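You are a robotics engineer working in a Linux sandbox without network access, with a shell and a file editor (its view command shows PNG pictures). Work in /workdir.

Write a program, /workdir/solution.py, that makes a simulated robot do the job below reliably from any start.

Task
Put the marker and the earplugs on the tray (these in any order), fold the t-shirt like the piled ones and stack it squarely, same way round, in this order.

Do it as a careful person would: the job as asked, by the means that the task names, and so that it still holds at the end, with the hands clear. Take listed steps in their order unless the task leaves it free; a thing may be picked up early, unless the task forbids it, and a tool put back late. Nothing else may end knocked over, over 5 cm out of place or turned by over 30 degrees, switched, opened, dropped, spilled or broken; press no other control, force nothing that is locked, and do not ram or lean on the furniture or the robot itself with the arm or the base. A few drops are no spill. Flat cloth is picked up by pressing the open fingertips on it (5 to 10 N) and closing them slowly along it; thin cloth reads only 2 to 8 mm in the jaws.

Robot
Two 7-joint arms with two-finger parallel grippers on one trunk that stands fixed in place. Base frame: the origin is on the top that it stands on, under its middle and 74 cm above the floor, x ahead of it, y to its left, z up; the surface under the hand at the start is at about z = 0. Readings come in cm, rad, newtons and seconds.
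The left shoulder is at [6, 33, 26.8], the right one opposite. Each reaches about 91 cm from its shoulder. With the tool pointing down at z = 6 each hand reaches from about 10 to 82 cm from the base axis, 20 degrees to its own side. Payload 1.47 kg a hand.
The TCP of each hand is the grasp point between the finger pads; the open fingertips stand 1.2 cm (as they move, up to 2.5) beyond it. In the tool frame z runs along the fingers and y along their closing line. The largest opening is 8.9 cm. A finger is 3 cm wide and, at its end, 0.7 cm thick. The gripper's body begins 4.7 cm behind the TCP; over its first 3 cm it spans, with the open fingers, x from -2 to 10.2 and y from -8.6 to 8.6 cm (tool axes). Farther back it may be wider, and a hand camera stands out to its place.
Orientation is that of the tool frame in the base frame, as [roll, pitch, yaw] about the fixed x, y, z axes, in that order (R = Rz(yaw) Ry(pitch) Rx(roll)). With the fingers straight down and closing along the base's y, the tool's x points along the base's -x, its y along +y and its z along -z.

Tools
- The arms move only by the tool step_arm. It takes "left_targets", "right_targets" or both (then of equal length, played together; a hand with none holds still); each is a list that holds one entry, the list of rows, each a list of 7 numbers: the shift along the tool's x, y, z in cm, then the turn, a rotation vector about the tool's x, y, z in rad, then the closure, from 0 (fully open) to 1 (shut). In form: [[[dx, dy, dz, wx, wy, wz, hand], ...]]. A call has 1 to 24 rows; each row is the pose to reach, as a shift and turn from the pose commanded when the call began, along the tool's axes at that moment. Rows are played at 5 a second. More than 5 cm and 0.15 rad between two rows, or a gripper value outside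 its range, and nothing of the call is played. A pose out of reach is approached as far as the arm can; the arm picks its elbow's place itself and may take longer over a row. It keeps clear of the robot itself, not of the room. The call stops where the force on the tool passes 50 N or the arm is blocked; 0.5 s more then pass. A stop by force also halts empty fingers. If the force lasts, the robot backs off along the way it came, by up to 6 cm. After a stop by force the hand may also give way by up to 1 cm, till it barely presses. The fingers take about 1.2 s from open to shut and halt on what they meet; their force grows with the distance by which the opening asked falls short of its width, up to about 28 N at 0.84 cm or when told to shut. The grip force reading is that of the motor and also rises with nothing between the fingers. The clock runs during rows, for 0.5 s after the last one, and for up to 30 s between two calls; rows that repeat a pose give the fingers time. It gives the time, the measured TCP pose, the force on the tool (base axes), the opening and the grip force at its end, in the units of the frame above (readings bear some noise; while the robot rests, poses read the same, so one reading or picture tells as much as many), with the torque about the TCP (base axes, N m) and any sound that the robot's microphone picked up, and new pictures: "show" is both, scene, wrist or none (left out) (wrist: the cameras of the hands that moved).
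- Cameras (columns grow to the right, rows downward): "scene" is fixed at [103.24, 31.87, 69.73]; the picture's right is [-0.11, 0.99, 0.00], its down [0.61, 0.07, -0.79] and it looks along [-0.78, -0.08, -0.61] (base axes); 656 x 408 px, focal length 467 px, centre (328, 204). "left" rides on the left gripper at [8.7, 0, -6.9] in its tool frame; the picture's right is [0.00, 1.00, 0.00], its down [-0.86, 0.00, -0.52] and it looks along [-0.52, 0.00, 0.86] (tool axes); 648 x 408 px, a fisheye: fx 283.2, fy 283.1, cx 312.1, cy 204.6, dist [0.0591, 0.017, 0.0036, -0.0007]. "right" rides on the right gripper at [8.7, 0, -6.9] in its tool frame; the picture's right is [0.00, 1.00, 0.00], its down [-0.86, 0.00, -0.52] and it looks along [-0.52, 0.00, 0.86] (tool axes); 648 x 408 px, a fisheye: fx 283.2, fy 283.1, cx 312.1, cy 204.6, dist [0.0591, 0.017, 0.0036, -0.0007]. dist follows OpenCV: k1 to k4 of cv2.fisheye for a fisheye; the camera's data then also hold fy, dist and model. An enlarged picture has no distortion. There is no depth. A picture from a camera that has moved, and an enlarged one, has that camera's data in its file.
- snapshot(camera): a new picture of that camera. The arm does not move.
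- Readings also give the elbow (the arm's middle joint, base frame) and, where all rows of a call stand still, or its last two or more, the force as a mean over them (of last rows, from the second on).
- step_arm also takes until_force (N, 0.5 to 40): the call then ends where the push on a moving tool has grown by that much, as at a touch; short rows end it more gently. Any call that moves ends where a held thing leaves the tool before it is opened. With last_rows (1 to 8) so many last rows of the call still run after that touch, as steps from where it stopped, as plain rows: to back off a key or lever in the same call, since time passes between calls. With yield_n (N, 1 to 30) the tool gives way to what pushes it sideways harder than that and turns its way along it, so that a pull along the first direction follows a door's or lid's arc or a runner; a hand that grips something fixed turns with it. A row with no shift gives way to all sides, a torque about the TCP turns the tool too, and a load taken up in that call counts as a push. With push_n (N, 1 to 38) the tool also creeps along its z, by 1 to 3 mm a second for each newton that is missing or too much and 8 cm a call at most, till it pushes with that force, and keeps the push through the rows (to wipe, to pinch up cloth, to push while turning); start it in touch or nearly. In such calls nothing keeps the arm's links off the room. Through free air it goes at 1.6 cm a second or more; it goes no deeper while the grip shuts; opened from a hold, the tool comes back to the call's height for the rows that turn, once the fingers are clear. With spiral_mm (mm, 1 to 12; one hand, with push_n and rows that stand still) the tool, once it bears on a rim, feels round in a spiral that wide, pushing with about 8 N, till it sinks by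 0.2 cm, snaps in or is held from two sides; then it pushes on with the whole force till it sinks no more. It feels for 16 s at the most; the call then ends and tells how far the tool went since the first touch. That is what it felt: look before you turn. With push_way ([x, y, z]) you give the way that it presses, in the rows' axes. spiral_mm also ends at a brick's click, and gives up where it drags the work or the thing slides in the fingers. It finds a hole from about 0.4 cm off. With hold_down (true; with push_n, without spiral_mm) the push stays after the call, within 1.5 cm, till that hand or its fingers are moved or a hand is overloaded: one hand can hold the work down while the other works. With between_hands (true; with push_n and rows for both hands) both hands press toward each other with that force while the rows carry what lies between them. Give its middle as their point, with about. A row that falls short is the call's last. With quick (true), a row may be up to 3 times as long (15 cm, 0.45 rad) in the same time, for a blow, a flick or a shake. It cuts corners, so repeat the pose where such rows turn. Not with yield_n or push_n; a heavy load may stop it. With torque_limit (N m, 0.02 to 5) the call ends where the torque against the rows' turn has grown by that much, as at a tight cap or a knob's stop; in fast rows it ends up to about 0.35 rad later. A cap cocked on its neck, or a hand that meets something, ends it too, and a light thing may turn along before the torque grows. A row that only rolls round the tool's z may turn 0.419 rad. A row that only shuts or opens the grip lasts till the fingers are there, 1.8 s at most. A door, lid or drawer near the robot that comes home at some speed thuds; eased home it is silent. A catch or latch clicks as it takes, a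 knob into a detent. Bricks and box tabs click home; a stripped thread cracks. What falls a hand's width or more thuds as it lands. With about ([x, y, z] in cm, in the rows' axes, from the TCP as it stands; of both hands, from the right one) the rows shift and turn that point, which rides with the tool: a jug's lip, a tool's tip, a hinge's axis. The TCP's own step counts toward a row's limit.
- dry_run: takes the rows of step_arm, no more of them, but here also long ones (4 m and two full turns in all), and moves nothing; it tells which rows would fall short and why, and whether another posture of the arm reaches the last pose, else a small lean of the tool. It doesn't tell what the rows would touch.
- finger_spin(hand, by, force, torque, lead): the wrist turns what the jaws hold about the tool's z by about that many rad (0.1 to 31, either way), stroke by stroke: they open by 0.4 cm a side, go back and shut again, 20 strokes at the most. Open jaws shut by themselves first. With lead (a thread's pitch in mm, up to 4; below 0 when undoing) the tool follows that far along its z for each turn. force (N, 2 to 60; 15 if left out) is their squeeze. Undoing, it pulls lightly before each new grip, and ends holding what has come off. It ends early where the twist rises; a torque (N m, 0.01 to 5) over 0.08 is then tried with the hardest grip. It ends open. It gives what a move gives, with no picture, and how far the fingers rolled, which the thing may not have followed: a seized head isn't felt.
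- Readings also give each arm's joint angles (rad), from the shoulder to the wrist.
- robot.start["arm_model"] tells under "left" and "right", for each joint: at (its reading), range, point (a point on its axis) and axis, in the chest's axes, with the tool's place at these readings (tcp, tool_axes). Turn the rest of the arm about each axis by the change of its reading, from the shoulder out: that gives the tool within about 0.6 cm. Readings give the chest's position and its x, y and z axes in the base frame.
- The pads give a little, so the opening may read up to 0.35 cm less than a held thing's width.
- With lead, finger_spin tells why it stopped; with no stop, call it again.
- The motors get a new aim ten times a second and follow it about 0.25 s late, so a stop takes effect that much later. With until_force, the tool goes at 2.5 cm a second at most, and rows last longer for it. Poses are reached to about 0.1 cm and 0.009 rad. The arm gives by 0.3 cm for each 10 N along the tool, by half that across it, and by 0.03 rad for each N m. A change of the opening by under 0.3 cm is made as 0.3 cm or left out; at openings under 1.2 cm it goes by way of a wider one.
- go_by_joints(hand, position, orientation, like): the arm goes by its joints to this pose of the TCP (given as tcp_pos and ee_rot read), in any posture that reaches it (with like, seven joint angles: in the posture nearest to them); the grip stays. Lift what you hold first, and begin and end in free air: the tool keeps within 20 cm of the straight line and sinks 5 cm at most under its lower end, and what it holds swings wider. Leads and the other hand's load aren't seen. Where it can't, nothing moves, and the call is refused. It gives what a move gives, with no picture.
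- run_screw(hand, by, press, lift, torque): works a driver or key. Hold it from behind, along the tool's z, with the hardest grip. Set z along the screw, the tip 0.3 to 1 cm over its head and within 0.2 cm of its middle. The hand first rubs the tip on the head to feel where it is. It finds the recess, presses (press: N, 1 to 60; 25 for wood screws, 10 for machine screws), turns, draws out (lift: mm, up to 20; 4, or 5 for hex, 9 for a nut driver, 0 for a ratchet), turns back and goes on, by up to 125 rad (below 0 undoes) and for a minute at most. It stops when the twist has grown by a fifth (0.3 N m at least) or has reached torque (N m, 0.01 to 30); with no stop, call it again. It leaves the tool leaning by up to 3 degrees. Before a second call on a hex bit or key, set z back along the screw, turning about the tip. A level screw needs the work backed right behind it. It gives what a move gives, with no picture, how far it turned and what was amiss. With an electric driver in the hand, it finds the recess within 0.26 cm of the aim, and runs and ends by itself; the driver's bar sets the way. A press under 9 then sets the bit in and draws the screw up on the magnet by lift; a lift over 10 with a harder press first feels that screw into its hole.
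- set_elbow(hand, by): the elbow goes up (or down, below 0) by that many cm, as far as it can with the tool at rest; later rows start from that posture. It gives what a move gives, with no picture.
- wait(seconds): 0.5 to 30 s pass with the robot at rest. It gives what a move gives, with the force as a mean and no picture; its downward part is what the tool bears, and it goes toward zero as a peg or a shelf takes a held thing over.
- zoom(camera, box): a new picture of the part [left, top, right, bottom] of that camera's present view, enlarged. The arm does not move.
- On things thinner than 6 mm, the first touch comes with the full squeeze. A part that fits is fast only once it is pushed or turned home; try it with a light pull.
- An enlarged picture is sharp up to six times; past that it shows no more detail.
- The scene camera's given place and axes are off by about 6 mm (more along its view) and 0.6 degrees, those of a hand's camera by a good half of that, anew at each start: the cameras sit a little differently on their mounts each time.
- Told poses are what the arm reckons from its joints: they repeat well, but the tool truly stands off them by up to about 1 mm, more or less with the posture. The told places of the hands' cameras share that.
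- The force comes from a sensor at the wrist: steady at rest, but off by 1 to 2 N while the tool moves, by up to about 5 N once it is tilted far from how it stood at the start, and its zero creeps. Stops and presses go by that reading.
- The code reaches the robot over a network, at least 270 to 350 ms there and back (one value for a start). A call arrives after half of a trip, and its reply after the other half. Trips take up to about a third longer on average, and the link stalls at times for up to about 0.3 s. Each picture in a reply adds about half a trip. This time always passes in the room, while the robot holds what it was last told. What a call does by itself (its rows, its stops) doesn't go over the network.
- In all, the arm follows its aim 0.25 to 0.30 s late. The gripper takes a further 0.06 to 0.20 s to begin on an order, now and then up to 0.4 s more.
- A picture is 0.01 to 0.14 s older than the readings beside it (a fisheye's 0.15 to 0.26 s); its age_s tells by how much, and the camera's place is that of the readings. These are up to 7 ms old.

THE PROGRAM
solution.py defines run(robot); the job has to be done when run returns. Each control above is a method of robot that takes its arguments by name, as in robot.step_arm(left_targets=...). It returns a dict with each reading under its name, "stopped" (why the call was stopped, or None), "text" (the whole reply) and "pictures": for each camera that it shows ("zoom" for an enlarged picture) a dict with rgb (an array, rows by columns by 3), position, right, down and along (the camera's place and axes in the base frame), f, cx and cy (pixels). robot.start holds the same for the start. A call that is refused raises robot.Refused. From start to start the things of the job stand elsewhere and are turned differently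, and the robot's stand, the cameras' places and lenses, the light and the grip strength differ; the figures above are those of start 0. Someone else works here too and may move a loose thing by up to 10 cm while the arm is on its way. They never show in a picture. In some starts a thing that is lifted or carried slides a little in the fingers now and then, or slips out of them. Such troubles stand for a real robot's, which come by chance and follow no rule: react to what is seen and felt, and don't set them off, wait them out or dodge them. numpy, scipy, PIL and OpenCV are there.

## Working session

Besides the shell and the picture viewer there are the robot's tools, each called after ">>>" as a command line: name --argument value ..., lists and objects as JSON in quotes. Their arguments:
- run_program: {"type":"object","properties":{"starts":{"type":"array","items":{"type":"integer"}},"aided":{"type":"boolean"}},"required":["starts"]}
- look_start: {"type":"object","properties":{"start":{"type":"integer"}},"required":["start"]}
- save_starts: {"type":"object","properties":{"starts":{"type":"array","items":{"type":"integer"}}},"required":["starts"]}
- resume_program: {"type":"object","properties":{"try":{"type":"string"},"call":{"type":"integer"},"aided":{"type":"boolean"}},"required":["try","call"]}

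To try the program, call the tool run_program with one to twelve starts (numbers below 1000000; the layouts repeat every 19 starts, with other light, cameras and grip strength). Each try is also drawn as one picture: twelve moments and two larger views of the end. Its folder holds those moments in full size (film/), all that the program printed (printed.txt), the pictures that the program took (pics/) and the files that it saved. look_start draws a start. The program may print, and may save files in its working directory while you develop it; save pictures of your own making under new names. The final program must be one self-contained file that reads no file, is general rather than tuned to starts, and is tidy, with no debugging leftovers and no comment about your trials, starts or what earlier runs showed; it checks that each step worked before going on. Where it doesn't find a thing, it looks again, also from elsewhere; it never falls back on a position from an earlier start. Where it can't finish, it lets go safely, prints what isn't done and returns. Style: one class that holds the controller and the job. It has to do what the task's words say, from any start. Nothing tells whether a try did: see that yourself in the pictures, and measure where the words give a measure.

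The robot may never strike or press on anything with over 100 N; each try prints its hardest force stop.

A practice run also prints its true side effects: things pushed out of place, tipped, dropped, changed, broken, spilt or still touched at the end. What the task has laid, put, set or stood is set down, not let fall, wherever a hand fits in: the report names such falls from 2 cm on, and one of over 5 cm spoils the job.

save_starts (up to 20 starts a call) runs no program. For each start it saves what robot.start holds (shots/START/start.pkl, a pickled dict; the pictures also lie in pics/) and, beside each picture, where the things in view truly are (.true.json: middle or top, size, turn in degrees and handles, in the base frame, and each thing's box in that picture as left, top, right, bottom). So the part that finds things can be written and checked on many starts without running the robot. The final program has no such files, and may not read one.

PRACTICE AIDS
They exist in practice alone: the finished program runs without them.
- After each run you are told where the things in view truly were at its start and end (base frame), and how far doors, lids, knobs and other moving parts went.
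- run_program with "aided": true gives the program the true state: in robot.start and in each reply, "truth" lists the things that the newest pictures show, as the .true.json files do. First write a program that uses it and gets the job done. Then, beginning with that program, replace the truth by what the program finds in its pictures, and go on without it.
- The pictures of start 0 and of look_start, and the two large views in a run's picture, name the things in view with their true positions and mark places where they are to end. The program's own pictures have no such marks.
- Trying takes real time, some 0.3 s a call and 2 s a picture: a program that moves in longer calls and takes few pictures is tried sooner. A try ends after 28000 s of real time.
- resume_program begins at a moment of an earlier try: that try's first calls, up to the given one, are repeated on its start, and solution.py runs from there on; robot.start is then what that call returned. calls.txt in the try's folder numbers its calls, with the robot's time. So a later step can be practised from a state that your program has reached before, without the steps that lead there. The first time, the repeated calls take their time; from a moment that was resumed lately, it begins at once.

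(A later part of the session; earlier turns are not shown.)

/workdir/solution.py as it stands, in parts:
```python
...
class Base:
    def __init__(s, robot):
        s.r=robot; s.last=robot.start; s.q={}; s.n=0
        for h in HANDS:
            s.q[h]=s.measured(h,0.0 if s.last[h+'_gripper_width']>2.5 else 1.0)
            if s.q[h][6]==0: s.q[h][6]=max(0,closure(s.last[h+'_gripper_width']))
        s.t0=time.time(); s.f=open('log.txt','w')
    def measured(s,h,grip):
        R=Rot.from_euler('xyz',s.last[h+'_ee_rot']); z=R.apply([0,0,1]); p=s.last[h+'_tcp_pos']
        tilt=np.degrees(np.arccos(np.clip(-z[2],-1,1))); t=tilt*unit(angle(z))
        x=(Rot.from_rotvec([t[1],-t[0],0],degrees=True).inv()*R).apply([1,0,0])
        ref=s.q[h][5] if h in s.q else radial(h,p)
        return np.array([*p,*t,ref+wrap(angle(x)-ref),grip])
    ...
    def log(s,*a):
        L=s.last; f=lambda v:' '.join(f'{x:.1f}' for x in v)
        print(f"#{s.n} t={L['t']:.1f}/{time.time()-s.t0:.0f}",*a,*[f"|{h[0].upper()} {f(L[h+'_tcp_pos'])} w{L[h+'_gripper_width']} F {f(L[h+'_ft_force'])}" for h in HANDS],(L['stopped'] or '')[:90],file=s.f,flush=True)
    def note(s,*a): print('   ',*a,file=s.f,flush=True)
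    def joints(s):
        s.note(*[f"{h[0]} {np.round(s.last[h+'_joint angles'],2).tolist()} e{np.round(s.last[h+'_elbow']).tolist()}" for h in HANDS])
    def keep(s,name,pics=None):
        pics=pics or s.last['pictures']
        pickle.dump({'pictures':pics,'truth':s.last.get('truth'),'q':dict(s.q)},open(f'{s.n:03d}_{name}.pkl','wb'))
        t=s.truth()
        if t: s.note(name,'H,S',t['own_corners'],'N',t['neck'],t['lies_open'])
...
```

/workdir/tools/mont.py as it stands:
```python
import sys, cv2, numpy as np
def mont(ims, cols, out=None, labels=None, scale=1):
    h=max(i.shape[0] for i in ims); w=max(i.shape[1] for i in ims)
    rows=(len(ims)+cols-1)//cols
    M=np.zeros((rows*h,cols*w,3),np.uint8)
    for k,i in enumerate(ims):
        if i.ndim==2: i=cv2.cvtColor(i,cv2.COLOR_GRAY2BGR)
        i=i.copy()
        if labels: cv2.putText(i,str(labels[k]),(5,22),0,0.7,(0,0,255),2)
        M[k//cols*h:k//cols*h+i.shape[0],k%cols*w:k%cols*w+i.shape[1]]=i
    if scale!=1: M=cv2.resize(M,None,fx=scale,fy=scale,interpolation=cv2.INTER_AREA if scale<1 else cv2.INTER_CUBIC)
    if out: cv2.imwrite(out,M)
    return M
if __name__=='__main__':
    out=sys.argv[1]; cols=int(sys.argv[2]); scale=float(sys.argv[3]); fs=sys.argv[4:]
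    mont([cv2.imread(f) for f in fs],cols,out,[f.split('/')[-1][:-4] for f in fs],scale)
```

```bash
cd /workdir; ls runs/004_start0; for k in 4 0 8; do echo == $k; cat runs/004_start$k/log.txt | cut -c1-210; done
```

```text
005_hang.pkl
006_pre.pkl
007_got.pkl
009_taut.pkl
010_laid.pkl
calls.txt
film
film.png
log.txt
pics
printed.txt
solution.py
== 4
#1 t=3.0/3 ready |L 42.0 36.0 36.0 w8.87 F -0.4 -0.2 -0.3 |R 41.9 -20.0 36.0 w8.87 F -0.1 0.0 -0.1 
    l [-0.11, -0.68, 0.0, 2.37, 0.05, 1.11, -0.13] e[-8.0, 31.0, 53.0] r [0.33, -0.58, 0.07, 2.3, -0.11, 1.11, 0.44] e[-5.0, -36.0, 54.0]
#3 t=8.9/10 touch right 8.9 |L 42.0 36.0 36.0 w8.87 F -0.3 0.2 -0.5 |R 45.0 -7.0 1.2 w8.87 F 0.1 -0.3 0.7 stopped in row 1 (right hand): the force on the tool changed by as much as was asked; the 
#5 t=14.1/16 touch right 5 |L 42.0 36.0 36.0 w8.87 F -0.2 0.1 -0.3 |R 45.1 -7.0 2.3 w4.96 F 0.1 -0.7 0.9 stopped in row 1 (right hand): the force on the tool changed by as much as was asked; the 
#7 t=19.4/21 touch right 3 |L 42.0 36.0 36.0 w8.87 F -0.3 0.1 -0.3 |R 45.0 -7.0 2.5 w2.96 F -0.2 -0.1 1.0 stopped in row 1 (right hand): the force on the tool changed by as much as was asked; the 
#9 t=24.6/28 touch right 0.0 |L 42.0 36.0 36.0 w8.87 F -0.1 0.1 -0.2 |R 45.1 -7.0 2.4 w0.0 F -0.2 -0.1 1.4 stopped in row 1 (right hand): the force on the tool changed by as much as was asked; the 
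#12 t=32.6/37 touch right 8.9 |L 42.0 36.0 36.0 w8.87 F -0.1 0.0 -0.1 |R 20.0 -4.9 1.2 w8.87 F -0.5 -0.4 2.7 stopped in row 1 (right hand): the force on the tool changed by as much as was asked; the 
#15 t=40.2/46 touch left 8.9 |L 40.0 38.0 1.2 w8.87 F 0.3 -0.3 0.6 |R 20.0 -5.1 24.9 w8.83 F 0.2 0.3 -0.2 stopped in row 1 (left hand): the force on the tool changed by as much as was asked; the c
#17 t=45.6/52 touch left 5 |L 40.0 38.0 2.3 w5.0 F 0.0 0.1 1.2 |R 20.0 -5.1 24.9 w8.83 F 0.2 0.2 -0.2 stopped in row 1 (left hand): the force on the tool changed by as much as was asked; the c
#19 t=50.8/58 touch left 3 |L 40.0 38.0 2.5 w2.96 F -0.2 0.0 0.8 |R 20.0 -5.1 24.9 w8.83 F 0.3 0.2 -0.3 stopped in row 1 (left hand): the force on the tool changed by as much as was asked; the c
#21 t=56.0/65 touch left 0.0 |L 40.0 38.0 2.4 w0.0 F 0.0 -0.1 0.5 |R 20.0 -5.1 24.9 w8.83 F 0.2 0.3 -0.2 stopped in row 1 (left hand): the force on the tool changed by as much as was asked; the c
#24 t=64.4/76 touch left 8.9 |L 58.0 10.0 1.2 w8.87 F 0.5 0.0 0.4 |R 20.0 -5.1 24.9 w8.83 F 0.2 0.2 -0.1 stopped in row 1 (left hand): the force on the tool changed by as much as was asked; the c
#26 t=69.6/82 [ 36.  28.  52.  60. -86. -55.   0.] |L 42.7 24.1 45.4 w8.87 F 0.5 0.1 -0.3 |R 20.0 -5.1 24.9 w8.83 F 0.0 0.2 0.0 stopped in row 7 (left hand): the arm was blocked (upper arm on something outside)
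    l [0.27, -0.9, -0.37, 2.62, 1.21, 0.85, -1.43] e[-13.0, 40.0, 49.0] r [0.58, -0.63, 0.44, 2.48, 0.26, 1.25, 0.85] e[-6.0, -38.0, 53.0]
#27 t=71.9/86 [ 45.   5.  92.  73. -52. -36.   1.] |L 44.9 5.0 92.1 w0.0 F 0.5 0.3 -0.5 |R 20.0 -5.1 24.9 w8.83 F -0.1 0.3 0.0 
    l [-0.26, -0.15, 0.69, 0.97, 0.3, 0.72, -0.13] e[6.0, 30.0, 56.0] r [0.58, -0.63, 0.44, 2.48, 0.26, 1.25, 0.85] e[-6.0, -38.0, 53.0]
#28 t=74.6/90 [ 45.   5.  40.  73. -52. -36.   1.] |L 45.0 5.0 39.9 w0.0 F 0.9 0.1 -0.6 |R 20.0 -5.1 24.9 w8.83 F 0.0 0.2 -0.1 
    l [1.58, -0.38, -0.8, 2.79, 0.22, -1.01, -0.39] e[10.0, 40.0, 55.0] r [0.58, -0.63, 0.44, 2.48, 0.26, 1.25, 0.85] e[-6.0, -38.0, 53.0]
#29 t=76.7/103 [ 50.   5.  22.  76. -48. -32.   1.] |L 50.0 5.0 22.0 w0.0 F 0.7 0.0 -0.6 |R 20.0 -5.1 24.9 w8.83 F 0.0 0.2 -0.1 
    l [1.3, 0.77, -0.79, 2.59, 0.09, -1.57, 0.52] e[16.0, 12.0, 45.0] r [0.58, -0.63, 0.44, 2.48, 0.26, 1.25, 0.85] e[-6.0, -38.0, 53.0]
#30 t=78.8/124 [70. 25. 60. 90.  0.  0.  0.] |L 70.0 25.0 60.0 w8.87 F 0.5 0.0 -0.8 |R 20.0 -5.1 24.9 w8.83 F 0.0 0.1 -0.1 
    l [1.24, 0.06, -0.95, 1.78, 0.9, -0.37, -0.81] e[12.0, 30.0, 56.0] r [0.58, -0.63, 0.44, 2.48, 0.26, 1.25, 0.85] e[-6.0, -38.0, 53.0]
#31 t=80.9/127 [75. 25. 30. 60.  0.  0.  0.] |L 75.0 25.0 30.0 w8.87 F 0.1 -0.4 -0.7 |R 20.0 -5.1 24.9 w8.83 F 0.0 0.2 -0.1 
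    l [0.6, 0.35, -0.42, 1.97, 0.55, -0.2, -0.31] e[19.0, 27.0, 53.0] r [0.58, -0.63, 0.44, 2.48, 0.26, 1.25, 0.85] e[-6.0, -38.0, 53.0]
#32 t=84.5/132 [20. 14. 35.  0.  0.  0.  0.] |L 32.8 16.3 33.9 w8.87 F 0.0 -0.1 -0.3 |R 20.0 -5.1 24.9 w8.83 F 0.0 0.3 0.1 stopped in row 7 (left hand): the arm was blocked (upper arm on something outside); the
    l [2.66, 1.06, -2.49, 2.36, 0.59, 1.48, -0.03] e[-13.0, 19.0, 45.0] r [0.58, -0.63, 0.44, 2.48, 0.26, 1.25, 0.85] e[-6.0, -38.0, 53.0]
#33 t=86.2/134 [45.  5. 50. 31.  0.  0.  0.] |L 45.0 4.9 50.0 w8.87 F -0.1 -0.3 -0.5 |R 20.0 -5.1 24.9 w8.83 F 0.0 0.3 0.1 
    l [2.29, 0.77, -2.19, 1.66, 0.55, 1.38, 0.18] e[-3.0, 16.0, 50.0] r [0.58, -0.63, 0.44, 2.48, 0.26, 1.25, 0.85] e[-6.0, -38.0, 53.0]
#34 t=87.9/136 [42. 36. 36. 20.  0.  0.  0.] |L 41.9 36.1 35.9 w8.87 F 0.2 0.0 -0.1 |R 20.0 -5.1 24.9 w8.83 F 0.0 0.3 0.1 
    l [2.41, 0.77, -2.72, 2.35, 0.45, 1.21, -0.48] e[-5.0, 20.0, 51.0] r [0.58, -0.63, 0.44, 2.48, 0.26, 1.25, 0.85] e[-6.0, -38.0, 53.0]
#35 t=90.7/139 [ 36. -28.  52.  60.  86.  55.   0.] |L 42.0 35.9 36.0 w8.87 F 0.2 -0.2 -0.2 |R 23.5 -9.8 30.3 w8.83 F 0.1 0.3 0.1 stopped in row 3 (right hand): the arm was blocked (upper arm on something outsi
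    l [2.4, 0.77, -2.71, 2.34, 0.45, 1.21, -0.47] e[-5.0, 20.0, 51.0] r [0.7, -1.0, 0.14, 2.68, 0.21, 1.11, 0.55] e[-11.0, -46.0, 47.0]
#36 t=94.1/143 [45. -5. 92. 73. 52. 36.  1.] |L 42.0 35.9 36.0 w8.87 F 0.1 -0.3 -0.2 |R 44.8 -5.0 92.1 w0.0 F 0.7 0.1 0.0 
    l [2.4, 0.77, -2.71, 2.34, 0.45, 1.21, -0.47] e[-5.0, 20.0, 51.0] r [0.64, -0.11, -0.01, 0.98, -0.0, 0.7, 0.0] e[8.0, -32.0, 57.0]
#37 t=97.1/148 [45. -5. 40. 73. 52. 36.  1.] |L 42.0 35.9 36.0 w8.87 F 0.1 -0.3 -0.3 |R 45.0 -5.0 40.0 w0.0 F 0.3 0.4 0.0 
    l [2.4, 0.77, -2.71, 2.34, 0.45, 1.21, -0.47] e[-5.0, 20.0, 51.0] r [0.56, -0.26, 0.05, 2.8, -0.02, -0.98, 0.02] e[4.0, -34.0, 56.0]
#38 t=98.6/150 [50. -5. 22. 76. 48. 32.  1.] |L 42.0 36.0 36.0 w8.87 F 0.1 -0.2 -0.4 |R 50.0 -5.1 22.0 w0.0 F 0.2 0.2 -0.2 
    l [2.4, 0.77, -2.71, 2.34, 0.45, 1.21, -0.47] e[-5.0, 20.0, 51.0] r [0.52, 0.57, 0.04, 2.59, -0.01, -1.59, -0.02] e[23.0, -23.0, 49.0]
#39 t=100.8/152 [ 70. -25.  60.  90.   0.   0.   0.] |L 42.0 36.0 36.0 w8.87 F 0.1 -0.2 -0.4 |R 69.9 -25.0 60.1 w8.87 F 0.3 0.2 -0.2 
    l [2.4, 0.77, -2.71, 2.34, 0.45, 1.21, -0.47] e[-5.0, 20.0, 51.0] r [0.31, 0.05, 0.04, 1.73, 1.05, -0.41, -1.02] e[12.0, -31.0, 56.0]
#40 t=102.7/155 [ 75. -25.  30.  60.   0.   0.   0.] |L 42.0 36.0 36.0 w8.87 F 0.2 -0.2 -0.6 |R 75.0 -25.1 30.1 w8.87 F 0.0 0.7 0.0 
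    l [2.4, 0.77, -2.71, 2.34, 0.45, 1.21, -0.47] e[-5.0, 20.0, 51.0] r [0.68, 0.4, -0.44, 1.8, 1.37, -0.14, -1.09] e[20.0, -25.0, 52.0]
#41 t=106.8/159 [ 20. -14.  35.   0.   0.   0.   0.] |L 42.0 36.0 36.0 w8.87 F 0.1 -0.4 -0.5 |R 33.1 -16.3 33.6 w8.87 F 0.2 0.5 0.2 stopped in row 7 (right hand): the arm was blocked (forearm on something outsi
    l [2.4, 0.77, -2.71, 2.34, 0.45, 1.21, -0.47] e[-5.0, 20.0, 51.0] r [2.61, 1.1, -2.47, 2.36, 0.62, 1.5, -0.07] e[-13.0, -18.0, 44.0]
#42 t=108.3/161 [45. -5. 50. 31.  0.  0.  0.] |L 42.0 36.0 36.0 w8.87 F 0.2 -0.3 -0.4 |R 45.0 -5.0 50.0 w8.87 F 0.4 0.3 0.4 
    l [2.4, 0.77, -2.71, 2.34, 0.45, 1.21, -0.47] e[-5.0, 20.0, 51.0] r [2.24, 0.81, -2.2, 1.65, 0.6, 1.42, 0.14] e[-3.0, -15.0, 49.0]
#43 t=110.2/163 [ 42. -36.  36.  20.   0.   0.   0.] |L 42.0 35.9 36.0 w8.87 F -0.2 -0.4 -0.4 |R 41.9 -36.0 36.0 w8.87 F 0.3 0.7 0.4 
    l [2.4, 0.77, -2.71, 2.34, 0.45, 1.21, -0.47] e[-5.0, 20.0, 51.0] r [2.35, 0.79, -2.68, 2.34, 0.49, 1.23, -0.5] e[-5.0, -19.0, 51.0]
== 0
#1 t=2.9/3 ready |L 42.0 36.0 36.1 w8.89 F -0.1 -0.2 0.1 |R 42.0 -20.0 36.0 w8.89 F 0.9 -0.5 0.2 
    l [0.05, -0.68, -0.11, 2.36, -0.06, 1.11, -0.03] e[-8.0, 34.0, 53.0] r [0.22, -0.59, 0.15, 2.3, -0.04, 1.1, 0.38] e[-6.0, -35.0, 54.0]
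#3 t=7.9/29 down |L 42.0 36.0 36.1 w8.89 F -0.1 0.1 0.0 |R 20.6 8.3 2.9 w4.03 F 0.1 0.0 1.4 stopped in row 2 (right hand): the force on the tool changed by as much as was asked; the 
#4 t=13.8/85 closed |L 42.0 36.0 36.1 w8.89 F -0.4 0.2 0.3 |R 20.6 8.3 2.9 w0.47 F 0.6 -0.5 2.9 
    hang H,S [[18.8, 17.7, 1.0], [32.4, 15.3, 0.2], [30.8, 8.7, 47.6], [24.0, 25.1, 0.1]] N [34.4, 3.7, 10.7] 0.14
#5 t=16.3/142 hang |L 40.0 33.1 41.6 w8.89 F 0.0 -0.1 -0.3 |R 30.0 8.1 50.2 w0.29 F -0.7 0.1 2.2 stopped in row 8 (left hand): the arm was blocked (upper arm on something outside); the co
    l [0.3, -0.97, -0.43, 2.47, 0.22, 1.0, -0.48] e[-14.0, 41.0, 47.0] r [0.5, -0.42, 0.45, 1.84, 0.1, 1.09, 0.09] e[-2.0, -35.0, 55.0]
    pre H,S [[18.8, 17.7, 1.0], [32.4, 15.4, 0.2], [30.7, 8.8, 46.9], [24.1, 25.1, 0.1]] N [33.0, 4.2, 9.4] 0.13
#6 t=18.0/161 pre |L 39.9 33.1 41.2 w8.89 F -0.4 -0.5 -0.2 |R 30.0 8.1 49.4 w0.29 F 1.0 -0.4 -0.1 stopped in row 2 (left hand): the arm was blocked (upper arm on something outside); the co
    l [0.3, -0.97, -0.44, 2.48, 0.22, 1.0, -0.48] e[-14.0, 41.0, 47.0] r [0.5, -0.41, 0.45, 1.86, 0.1, 1.09, 0.09] e[-2.0, -34.0, 56.0]
    got H,S [[18.8, 17.7, 1.0], [32.4, 15.4, 0.2], [30.7, 8.8, 46.9], [24.1, 25.1, 0.1]] N [33.0, 4.2, 9.4] 0.13
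#7 t=21.4/193 got |L 38.6 32.0 37.1 w8.89 F -0.6 -0.3 -0.2 |R 30.0 8.1 49.4 w0.29 F 0.9 -0.3 -0.2 stopped in row 3 (left hand): the arm was blocked (upper arm on something outside); the co
#8 t=24.4/231 spread |L 48.0 33.0 60.0 w0.0 F -0.1 -0.1 0.1 |R 48.0 -22.6 59.4 w0.29 F 2.4 0.2 -0.6 
#9 t=35.1/368 taut |L 48.0 54.9 60.0 w0.0 F -0.4 -0.3 0.0 |R 48.1 -44.1 59.2 w0.29 F 2.2 0.1 -0.7 stopped in row 11 (right hand): the arm was blocked (forearm on something outside); the co
    taut H,S [[36.8, -7.0, 0.7], [53.3, -26.2, 7.3], [50.4, -43.3, 58.1], [55.2, -10.6, 2.1]] N [51.1, -39.9, 20.7] 0.17
    l [0.99, -1.31, -0.86, 2.02, -0.6, 0.69, -0.34] e[-6.0, 58.0, 38.0] r [0.59, -0.98, -0.66, 2.27, 0.12, 0.42, -0.68] e[-10.0, -48.0, 47.0]
#10 t=37.0/390 laid |L 53.7 54.3 57.2 w0.0 F 1.1 -1.6 -0.1 |R 53.3 -44.2 56.7 w0.29 F 0.9 0.1 -1.2 stopped in row 3 (right hand): the arm was blocked; the commanded pose is now the measured
    laid H,S [[36.8, -8.7, 1.0], [55.0, -27.5, 5.3], [55.5, -43.4, 55.7], [55.1, -10.7, 2.3]] N [55.1, -40.9, 18.3] 0.19
== 8
#1 t=3.0/3 ready |L 41.9 36.0 36.0 w8.89 F -0.3 -0.3 0.3 |R 42.0 -20.0 36.1 w8.89 F 0.0 -0.9 -0.1 
    l [0.02, -0.68, -0.09, 2.37, -0.04, 1.11, -0.05] e[-8.0, 34.0, 53.0] r [0.19, -0.6, 0.18, 2.3, -0.02, 1.1, 0.36] e[-6.0, -34.0, 54.0]
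#2 t=6.0/25 down |L 42.0 36.0 36.0 w8.89 F -0.3 -0.1 0.1 |R 29.0 18.4 10.1 w4.05 F -0.1 -0.3 0.5 
#3 t=12.7/116 closed |L 42.0 36.0 36.0 w8.89 F -0.1 -0.2 0.2 |R 28.9 18.4 10.0 w0.59 F 0.2 -0.3 0.6 
    hang H,S [[33.0, 17.4, 15.5], [41.7, 12.6, 13.1], [50.3, 12.9, 6.0], [34.6, 22.0, 8.3]] N [52.1, 18.4, 17.0] 0.11
#4 t=14.9/170 hang |L 39.9 33.1 41.5 w8.89 F -0.2 -0.2 0.2 |R 35.6 14.6 48.6 w0.48 F 3.0 0.5 -4.6 stopped in row 7 (left hand): the arm was blocked (upper arm on something outside); the co
    l [0.26, -0.96, -0.41, 2.48, 0.26, 1.0, -0.5] e[-14.0, 40.0, 48.0] r [0.5, -0.1, 0.53, 1.62, -0.09, 1.05, -0.22] e[6.0, -30.0, 56.0]
    pre H,S [[30.9, 16.8, 16.7], [30.5, 8.8, 11.5], [37.5, 16.0, 3.9], [29.7, 20.9, 9.3]] N [43.2, 19.2, 14.1] 0.09
#5 t=16.6/194 pre |L 40.0 33.1 41.4 w8.89 F -0.2 -0.1 0.0 |R 35.1 14.8 49.5 w0.48 F 0.3 -1.1 -2.2 stopped in row 1 (left hand): the arm was blocked; the commanded pose is now the measured 
    l [0.28, -0.96, -0.42, 2.48, 0.24, 1.0, -0.49] e[-14.0, 41.0, 47.0] r [0.5, -0.1, 0.54, 1.6, -0.09, 1.08, -0.23] e[6.0, -30.0, 56.0]
    got H,S [[30.3, 11.2, 17.7], [30.2, 7.1, 12.1], [37.3, 8.0, 4.9], [29.5, 13.4, 9.5]] N [45.5, 9.8, 15.3] 0.07
#6 t=21.6/252 got |L 50.7 12.8 7.6 w0.0 F -0.4 0.0 0.2 |R 35.1 14.7 49.5 w0.48 F 0.4 -1.0 -2.2 
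    hang H,S [[30.6, 12.0, 1.0], [30.8, 7.0, 0.1], [38.0, 6.9, 0.1], [30.9, 13.1, 0.1]] N [46.7, 5.6, 0.3] 0.14
#8 t=27.7/309 hang |L 48.6 10.4 52.6 w0.0 F -0.4 0.5 1.2 |R 32.7 -9.8 47.8 w8.89 F 0.7 -1.7 -1.1 stopped in row 9 (right hand): the arm was blocked; the commanded pose is now the measured
    l [1.62, -0.53, -0.57, 1.92, 1.99, -0.74, -2.17] e[9.0, 44.0, 54.0] r [0.69, -1.1, -0.05, 2.64, 0.38, 0.58, -0.72] e[-12.0, -48.0, 45.0]
    pre H,S [[30.6, 12.0, 1.0], [30.8, 7.0, 0.1], [38.0, 6.9, 0.1], [30.9, 13.1, 0.1]] N [46.7, 5.6, 0.3] 0.14
#9 t=30.0/314 pre |L 48.6 10.5 52.2 w0.0 F -0.2 -0.1 0.2 |R 32.8 -10.0 47.9 w8.89 F 1.0 -1.7 -1.4 stopped in row 1 (right hand): the arm was blocked (forearm on something outside); the com
    l [1.62, -0.53, -0.57, 1.93, 1.98, -0.74, -2.17] e[9.0, 44.0, 54.0] r [0.89, -1.12, -0.19, 2.65, 0.02, 0.55, -0.45] e[-8.0, -52.0, 44.0]
    got H,S [[30.3, 13.4, 0.5], [29.5, 8.1, 0.1], [36.9, 9.6, 0.1], [29.7, 14.5, 0.1]] N [46.3, 10.8, 0.5] 0.13
#10 t=35.7/408 got |L 48.6 10.5 52.2 w0.0 F -0.2 -0.2 0.3 |R 31.5 7.5 3.0 w6.27 F 3.4 -3.4 23.5 
#11 t=37.8/451 spread |L 48.4 20.6 55.6 w0.0 F -0.1 0.1 0.1 |R 38.7 -6.3 27.9 w0.0 F 1.2 -2.0 -1.9 stopped in row 5 (right hand): the held thing left the tool; the commanded pose is now the
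#12 t=49.0/479 taut |L 48.3 42.6 55.6 w0.0 F -0.1 -0.1 0.2 |R 38.7 -28.3 27.9 w0.0 F 1.0 -1.9 -1.9 
    taut H,S [[35.4, 9.7, 5.6], [29.7, 8.3, 0.1], [37.0, 9.5, 0.1], [30.8, 5.8, 2.8]] N [46.6, 10.7, 0.4] 0.13
    l [1.58, -1.21, -0.57, 1.74, 2.03, -1.11, -2.93] e[9.0, 59.0, 41.0] r [-0.11, -0.43, -0.56, 2.81, -1.87, -0.87, 0.79] e[-2.0, -35.0, 55.0]
    SHORT left 54.9 0.94 ['left hand out of reach, approached as far as the arm can: row 5 (row 5: joint 7 at its end (1 is at the shoulder); short by 2.5 cm and 0.0 rad)']
    l [2.13, -1.34, -0.65, 1.38, 1.58, -1.22, -3.07] e[23.0, 55.0, 38.0] r [0.0, 0.33, -0.4, 1.31, -1.96, -1.09, 1.73] e[20.0, -35.0, 53.0]
    SHORT right 52.0 0.83 ['left hand out of reach, approached as far as the arm can: row 5 (row 5: joint 7 at its end (1 is at the shoulder); short by 2.5 cm and 0.0 rad)']
    l [2.13, -1.34, -0.65, 1.38, 1.58, -1.22, -3.07] e[23.0, 55.0, 38.0] r [0.0, 0.33, -0.4, 1.31, -1.96, -1.09, 1.73] e[20.0, -35.0, 53.0]
#13 t=51.6/486 laid |L 64.0 42.6 51.5 w0.0 F 0.2 0.1 0.2 |R 64.7 -28.3 46.3 w0.0 F 0.8 -1.8 -2.0 
    laid H,S [[35.4, 9.7, 5.6], [29.7, 8.3, 0.1], [37.0, 9.5, 0.1], [30.8, 5.8, 2.8]] N [46.6, 10.7, 0.4] 0.13
```

```bash
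cd /workdir; cat runs/004_start0/calls.txt | tr '\n' ';'; cat > tools/kin.py <<'E'
import numpy as np, pickle
from scipy.spatial.transform import Rotation as Rot
def rod(a,t):
    K=np.array([[0,-a[2],a[1]],[a[2],0,-a[0]],[-a[1],a[0],0]]); return np.eye(3)+np.sin(t)*K+(1-np.cos(t))*K@K
class Arm:
    def __init__(s,m):
        s.at=np.array(m['at']); s.rng=np.array(m['range']); s.P=np.array(m['point'])+[0,0,26.8]
        s.A=np.array(m['axis']); s.A/=np.linalg.norm(s.A,axis=1)[:,None]
        s.tcp=np.array(m['tcp'])+[0,0,26.8]; s.R=Rot.from_matrix(np.array(m['tool_axes']).T).as_matrix()
    def fk(s,q):
        R=np.eye(3); t=np.zeros(3); P=[];A=[]
        for i in range(7):
            P.append(R@s.P[i]+t); A.append(R@s.A[i])
            r=rod(s.A[i],q[i]-s.at[i]); t=R@(s.P[i]-r@s.P[i])+t; R=R@r
        return R@s.tcp+t,R@s.R,np.array(P),np.array(A)
    def ik(s,q,p,R,w=np.ones(7),pull=0,q0=None,it=30):
        q=q.copy()
        for _ in range(it):
            c,C,P,A=s.fk(q)
            e=np.r_[(p-c)/100,Rot.from_matrix(R@C.T).as_rotvec()*0.3]
            if np.linalg.norm(e)<2e-4: break
            J=np.vstack([np.cross(A,c-P).T/100,A.T*0.3])
            ww=w.copy()
            for _ in range(3):
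                dq=ww*(J.T@np.linalg.solve((J*ww)@J.T+1e-4*np.eye(6),e))
                hit=((q+dq<s.rng[:,0])|(q+dq>s.rng[:,1]))&(ww>0)
                if not hit.any(): break
                ww[hit]=0
            q=np.clip(q+dq*min(1,0.2/max(1e-9,np.abs(dq).max())),s.rng[:,0],s.rng[:,1])
        return q,np.linalg.norm(e)*100
E
cat > tools/fake.py <<'E'
"""kinematic stand-in for the robot, to check motions offline"""
import numpy as np, pickle, sys
sys.path.insert(0,'/workdir/tools')
from kin import *
def segd(a,b,c,d):
    t=np.linspace(0,1,8)[:,None]; A=a+(b-a)*t; B=c+(d-c)*t
    return np.linalg.norm(A[:,None]-B[None],axis=2).min()
class Fake:
    class Refused(Exception): pass
    def __init__(s,k=0,verbose=True):
        s.start=pickle.load(open(f'/workdir/shots/{k}/start.pkl','rb')); s.v=verbose
        s.arm={h:Arm(s.start['arm_model'][h]) for h in ('left','right')}
        s.j={h:s.arm[h].at.copy() for h in s.arm}; s.g={h:0 for h in s.arm}; s.t=0; s.n=0; s.truth=[]
        s.cmd={h:s.arm[h].fk(s.j[h])[:2] for h in s.arm}
    def links(s,h):
        c,C,P,A=s.arm[h].fk(s.j[h]); z=C[:,2]; x=C[:,0]
        return [(P[1],P[3],6.5),(P[3],P[5],5.5),(P[5],c-z*26,5),(c-z*26,c-z*9,4.8),(c-z*8+x*8,c-z*8+x*8,2.5),(c-z*6,c+z*1.5,1.8),(P[1]-[0,0,26],P[1],6)]
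    def reply(s):
        r={'t':s.t,'stopped':None,'text':'','pictures':s.start['pictures'],'truth':s.truth}
        for h in s.arm:
            c,C,P,A=s.arm[h].fk(s.j[h])
            r.update({h+'_tcp_pos':c.round(2).tolist(),h+'_ee_rot':Rot.from_matrix(C).as_euler('xyz').tolist(),h+'_ft_force':[0,0,0],h+'_gripper_width':round(max(0.4,8.9*(1-s.g[h])),2),h+'_joint angles':s.j[h].tolist(),h+'_elbow':P[3].tolist(),h+'_grasp_force':0})
        return r
    def step_arm(s,left_targets=None,right_targets=None,quick=False,**kw):
        T={h:np.array(t[0]) for h,t in (('left',left_targets),('right',right_targets)) if t is not None}
        n=len(next(iter(T.values()))); assert n<=24; s.n+=1; W={}
        def warn(k,v,i): 
            if k not in W or v<W[k][0]: W[k]=(round(float(v),2),i+1)
        base=dict(s.cmd)
        for i in range(n):
            for h,t in T.items():
                p=base[h][0]+base[h][1]@t[i,:3]; R=base[h][1]@Rot.from_rotvec(t[i,3:6]).as_matrix()
                d=np.linalg.norm(p-s.cmd[h][0]); rv=Rot.from_matrix(s.cmd[h][1].T@R).as_rotvec(); f=3 if quick else 1
                assert d<=5*f and np.linalg.norm(rv)<=0.15*f,(d,rv)
                for u in (0.5,1):
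                    s.j[h],e=s.arm[h].ik(s.j[h],s.cmd[h][0]+(p-s.cmd[h][0])*u,s.cmd[h][1]@Rot.from_rotvec(rv*u).as_matrix())
                s.cmd[h]=(p,R); s.g[h]=t[i,6]
                if e>0.3: warn(h+' short',-e,i)
                m=np.minimum(s.j[h]-s.arm[h].rng[:,0],s.arm[h].rng[:,1]-s.j[h])
                if m.min()<0.15: warn(f'{h} lim{m.argmin()+1}',m.min(),i)
                L=s.links(h); el=L[1][0]
                if el[0]<-9: warn(h+' wall',el[0],i)
                if h=='right' and el[0]<0 and el[1]<-44: warn('shelf',el[1],i)
                lo=min(min(a[2],b[2])-r for a,b,r in L[1:5] if min(a[0],b[0])<70) if any(min(a[0],b[0])<70 for a,b,r in L[1:5]) else 9
                if lo<1: warn(h+' table',lo,i)
                pole=min(segd(a,b,np.array([0,0,0.]),np.array([0,0,90.]))-r-3 for a,b,r in L[:6])
                if pole<2: warn(h+' pole',pole,i)
                own=min(segd(a,b,*L[6][:2])-r-6 for a,b,r in L[2:6])
                if own<2: warn(h+' own',own,i)
            gap=min(segd(a,b,c,d)-r-q for a,b,r in s.links('left') for c,d,q in s.links('right'))
            if gap<3: warn('arms',gap,i)
        s.t+=n*0.2+0.85
        if W and s.v: print('  !! call',s.n,W)
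        return s.reply()
    def snapshot(s,camera): s.t+=0.5; return s.reply()
    def zoom(s,**k): return s.reply()
E
python3 - <<'E'
import sys,os,json; sys.path.insert(0,'tools')
from fake import *
os.makedirs('/tmp/w',exist_ok=True)
src=open('runs/004_start4/solution.py').read()
r=Fake(4); r.start['truth']=json.load(open('shots/4/pics/000_scene.true.json'))['things']
os.chdir('/tmp/w'); g={}; exec(src,g); g['run'](r)
E
grep -A1 '^#\(1\|2[6-9]\|3[0-9]\) ' /tmp/w/log.txt | grep ' l \[' | cut -c1-150
```

```text
1 2.9 s step_arm;2 5.4 s step_arm;3 7.9 s step_arm;4 13.8 s step_arm;5 16.3 s step_arm;6 18.0 s step_arm;7 21.4 s step_arm;8 24.4 s step_arm;9 35.1 s step_arm;10 37.0 s step_arm;  !! call 26 {'left wall': (-18.54, 7)}
  !! call 27 {'left wall': (-17.04, 1)}
  !! call 28 {'left wall': (-11.38, 6)}
  !! call 29 {'left lim5': (0.01, 2), 'left short': (-1.56, 3), 'left wall': (-11.38, 2)}
  !! call 30 {'left lim5': (0.0, 1)}
  !! call 32 {'left wall': (-16.97, 7)}
  !! call 33 {'left wall': (-13.93, 1)}
  !! call 35 {'right wall': (-15.85, 4), 'shelf': (-59.48, 7)}
  !! call 36 {'shelf': (-60.29, 1)}
  !! call 38 {'right lim6': (0.08, 3)}
  !! call 41 {'right lim5': (0.01, 7)}
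  !! call 42 {'right lim5': (0.02, 4), 'right short': (-1.08, 4)}
  !! call 43 {'right lim5': (0.11, 1), 'right lim7': (0.11, 4)}
    l [-0.12, -0.68, 0.01, 2.37, 0.05, 1.11, -0.12] e[-8.0, 31.0, 53.0] r [0.35, -0.59, 0.06, 2.3, -0.11, 1.11, 0.44] e[-5.0, -37.0, 54.0]
    l [0.21, -1.2, -0.52, 2.76, 1.44, 0.98, -1.8] e[-19.0, 41.0, 42.0] r [0.56, -0.63, 0.46, 2.48, 0.28, 1.25, 0.85] e[-7.0, -38.0, 53.0]
    l [-0.52, -0.19, 0.85, 0.97, 0.45, 0.74, -0.19] e[6.0, 28.0, 56.0] r [0.56, -0.63, 0.46, 2.48, 0.28, 1.25, 0.85] e[-7.0, -38.0, 53.0]
    l [-0.2, -0.8, 0.78, 2.59, 2.77, 0.53, -2.27] e[-11.0, 26.0, 50.0] r [0.56, -0.63, 0.46, 2.48, 0.28, 1.25, 0.85] e[-7.0, -38.0, 53.0]
    l [-0.66, -0.07, 1.19, 2.68, 3.04, 1.08, -3.02] e[9.0, 29.0, 56.0] r [0.56, -0.63, 0.46, 2.48, 0.28, 1.25, 0.85] e[-7.0, -38.0, 53.0]
    l [-1.61, -0.33, 1.68, 1.5, 2.28, -0.09, -1.95] e[12.0, 23.0, 54.0] r [0.56, -0.63, 0.46, 2.48, 0.28, 1.25, 0.85] e[-7.0, -38.0, 53.0]
    l [-2.44, -0.41, 2.67, 1.79, 1.41, -0.13, -1.12] e[20.0, 25.0, 52.0] r [0.56, -0.63, 0.46, 2.48, 0.28, 1.25, 0.85] e[-7.0, -38.0, 53.0]
    l [-0.36, -1.2, 0.57, 2.29, 0.56, 1.92, 0.08] e[-17.0, 21.0, 42.0] r [0.56, -0.63, 0.46, 2.48, 0.28, 1.25, 0.85] e[-7.0, -38.0, 53.0]
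    l [-0.88, -0.81, 0.94, 1.66, 0.59, 1.4, 0.15] e[-3.0, 16.0, 49.0] r [0.56, -0.63, 0.46, 2.48, 0.28, 1.25, 0.85] e[-7.0, -38.0, 53.0]
    l [-0.78, -0.78, 0.45, 2.34, 0.47, 1.22, -0.49] e[-5.0, 19.0, 51.0] r [0.56, -0.63, 0.46, 2.48, 0.28, 1.25, 0.85] e[-7.0, -38.0, 53.0]
    l [-0.78, -0.78, 0.45, 2.34, 0.47, 1.22, -0.49] e[-5.0, 19.0, 51.0] r [0.98, -1.83, -0.86, 2.9, -0.04, 0.23, -0.82] e[-7.0, -59.0, 23.0]
    l [-0.78, -0.78, 0.45, 2.34, 0.47, 1.22, -0.49] e[-5.0, 19.0, 51.0] r [0.74, -0.11, -0.1, 0.99, -0.04, 0.69, 0.02] e[8.0, -32.0, 57.0]
    l [-0.78, -0.78, 0.45, 2.34, 0.47, 1.22, -0.49] e[-5.0, 19.0, 51.0] r [0.44, -0.26, 0.16, 2.8, -0.03, -0.98, 0.06] e[3.0, -33.0, 56.0]
    l [-0.78, -0.78, 0.45, 2.34, 0.47, 1.22, -0.49] e[-5.0, 19.0, 51.0] r [0.43, 0.57, 0.15, 2.59, -0.01, -1.58, -0.08] e[24.0, -24.0, 49.0]
    l [-0.78, -0.78, 0.45, 2.34, 0.47, 1.22, -0.49] e[-5.0, 19.0, 51.0] r [0.21, 0.05, 0.15, 1.74, 1.04, -0.42, -1.0] e[12.0, -31.0, 56.0]
```

```bash
cd /workdir; python3 tools/mont.py view/c.png 4 0.72 runs/004_start0/film/0[3-9]*png runs/004_start0/film/11*png runs/004_start5/film/0[3579]*png; grep -h 'down\|closed\|H,S' runs/004_start[125]/log.txt | cut -c1-150
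```

```text
#3 t=7.4/26 down |L 38.4 25.9 2.8 w4.04 F 0.3 -0.2 2.6 |R 42.0 -20.0 36.0 w8.88 F -0.1 0.4 -0.1 stopped in row 2 (left hand): the force on the tool ch
#4 t=13.3/84 closed |L 38.4 25.9 2.9 w0.44 F -0.8 0.1 4.4 |R 42.0 -20.0 36.0 w8.88 F -0.3 0.6 -0.1 
    hang H,S [[42.8, 15.9, 0.2], [34.0, 18.6, 0.6], [43.4, 18.5, 51.9], [37.0, 9.3, 0.1]] N [45.4, 23.0, 13.3] 0.11
    pre H,S [[42.8, 15.9, 0.1], [34.0, 18.6, 0.6], [43.4, 18.5, 51.9], [37.0, 9.3, 0.1]] N [45.6, 22.7, 13.3] 0.1
    got H,S [[44.1, 17.2, 0.2], [35.5, 19.8, 0.2], [43.4, 18.4, 51.8], [38.9, 10.5, 0.1]] N [43.9, 25.6, 13.6] 0.09
    taut H,S [[52.9, -36.7, 29.0], [60.2, -26.4, 18.2], [47.5, -32.2, 16.8], [52.8, -40.0, 37.0]] N [52.1, -34.6, 34.1] 0.09
    laid H,S [[65.0, -42.1, -15.6], [73.1, -32.9, -28.9], [63.4, -31.7, -29.8], [64.2, -42.9, -7.0]] N [65.5, -36.5, -11.5] 0.08
#3 t=9.3/31 down |L 42.0 36.0 36.0 w8.88 F -0.3 -0.1 0.2 |R 20.7 8.3 2.8 w4.0 F -0.4 -0.1 2.3 stopped in row 2 (right hand): the force on the tool cha
#4 t=15.2/90 closed |L 42.0 36.0 36.0 w8.88 F -0.3 -0.1 -0.1 |R 20.7 8.2 2.9 w0.48 F 0.0 0.1 3.5 
    hang H,S [[18.9, 17.8, 1.0], [34.5, 13.5, 0.3], [20.7, -4.6, 0.1], [25.6, 25.5, 0.1]] N [38.2, 4.3, 0.4] 0.17
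    pre H,S [[18.9, 17.8, 1.0], [34.5, 13.5, 0.3], [20.7, -4.6, 0.1], [25.7, 25.5, 0.1]] N [38.2, 4.3, 0.4] 0.17
    got H,S [[18.9, 17.8, 1.0], [34.5, 13.5, 0.3], [20.7, -4.6, 0.1], [25.7, 25.5, 0.1]] N [38.2, 4.3, 0.4] 0.17
    taut H,S [[18.9, 17.8, 1.0], [34.5, 13.5, 0.3], [20.7, -4.6, 0.1], [25.7, 25.5, 0.1]] N [38.2, 4.3, 0.4] 0.17
    laid H,S [[18.9, 17.8, 1.0], [34.5, 13.5, 0.3], [20.7, -4.6, 0.1], [25.7, 25.5, 0.1]] N [38.2, 4.3, 0.4] 0.17
#3 t=7.6/27 down |L 38.5 25.8 2.8 w3.95 F -0.2 0.0 2.2 |R 42.0 -19.9 36.0 w8.87 F 0.0 -0.3 -0.4 stopped in row 2 (left hand): the force on the tool ch
#4 t=13.5/152 closed |L 38.4 25.9 2.8 w0.4 F -0.1 0.1 2.5 |R 42.0 -19.9 36.0 w8.87 F -0.1 -0.1 -0.3 
    hang H,S [[42.1, 16.1, 0.2], [34.4, 18.4, 2.8], [42.7, 18.6, 47.8], [37.2, 9.0, 0.1]] N [41.2, 24.8, 9.5] 0.13
    pre H,S [[42.1, 16.2, 0.2], [34.2, 18.4, 2.0], [42.7, 18.5, 47.0], [37.2, 9.0, 0.1]] N [42.0, 24.2, 8.5] 0.12
    got H,S [[43.0, 18.2, 0.2], [34.5, 20.4, 1.4], [42.6, 18.6, 46.9], [39.0, 10.0, 0.1]] N [41.1, 25.3, 8.6] 0.11
    taut H,S [[43.3, 30.3, 0.1], [36.5, 26.9, 1.7], [45.9, 45.6, 50.9], [35.4, 11.8, 0.1]] N [42.0, 42.1, 12.2] 0.16
    laid H,S [[50.5, 36.4, 0.2], [43.7, 34.4, 1.8], [32.3, 45.6, 11.1], [36.1, 23.1, 0.1]] N [57.6, 46.5, 0.2] 0.25
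```

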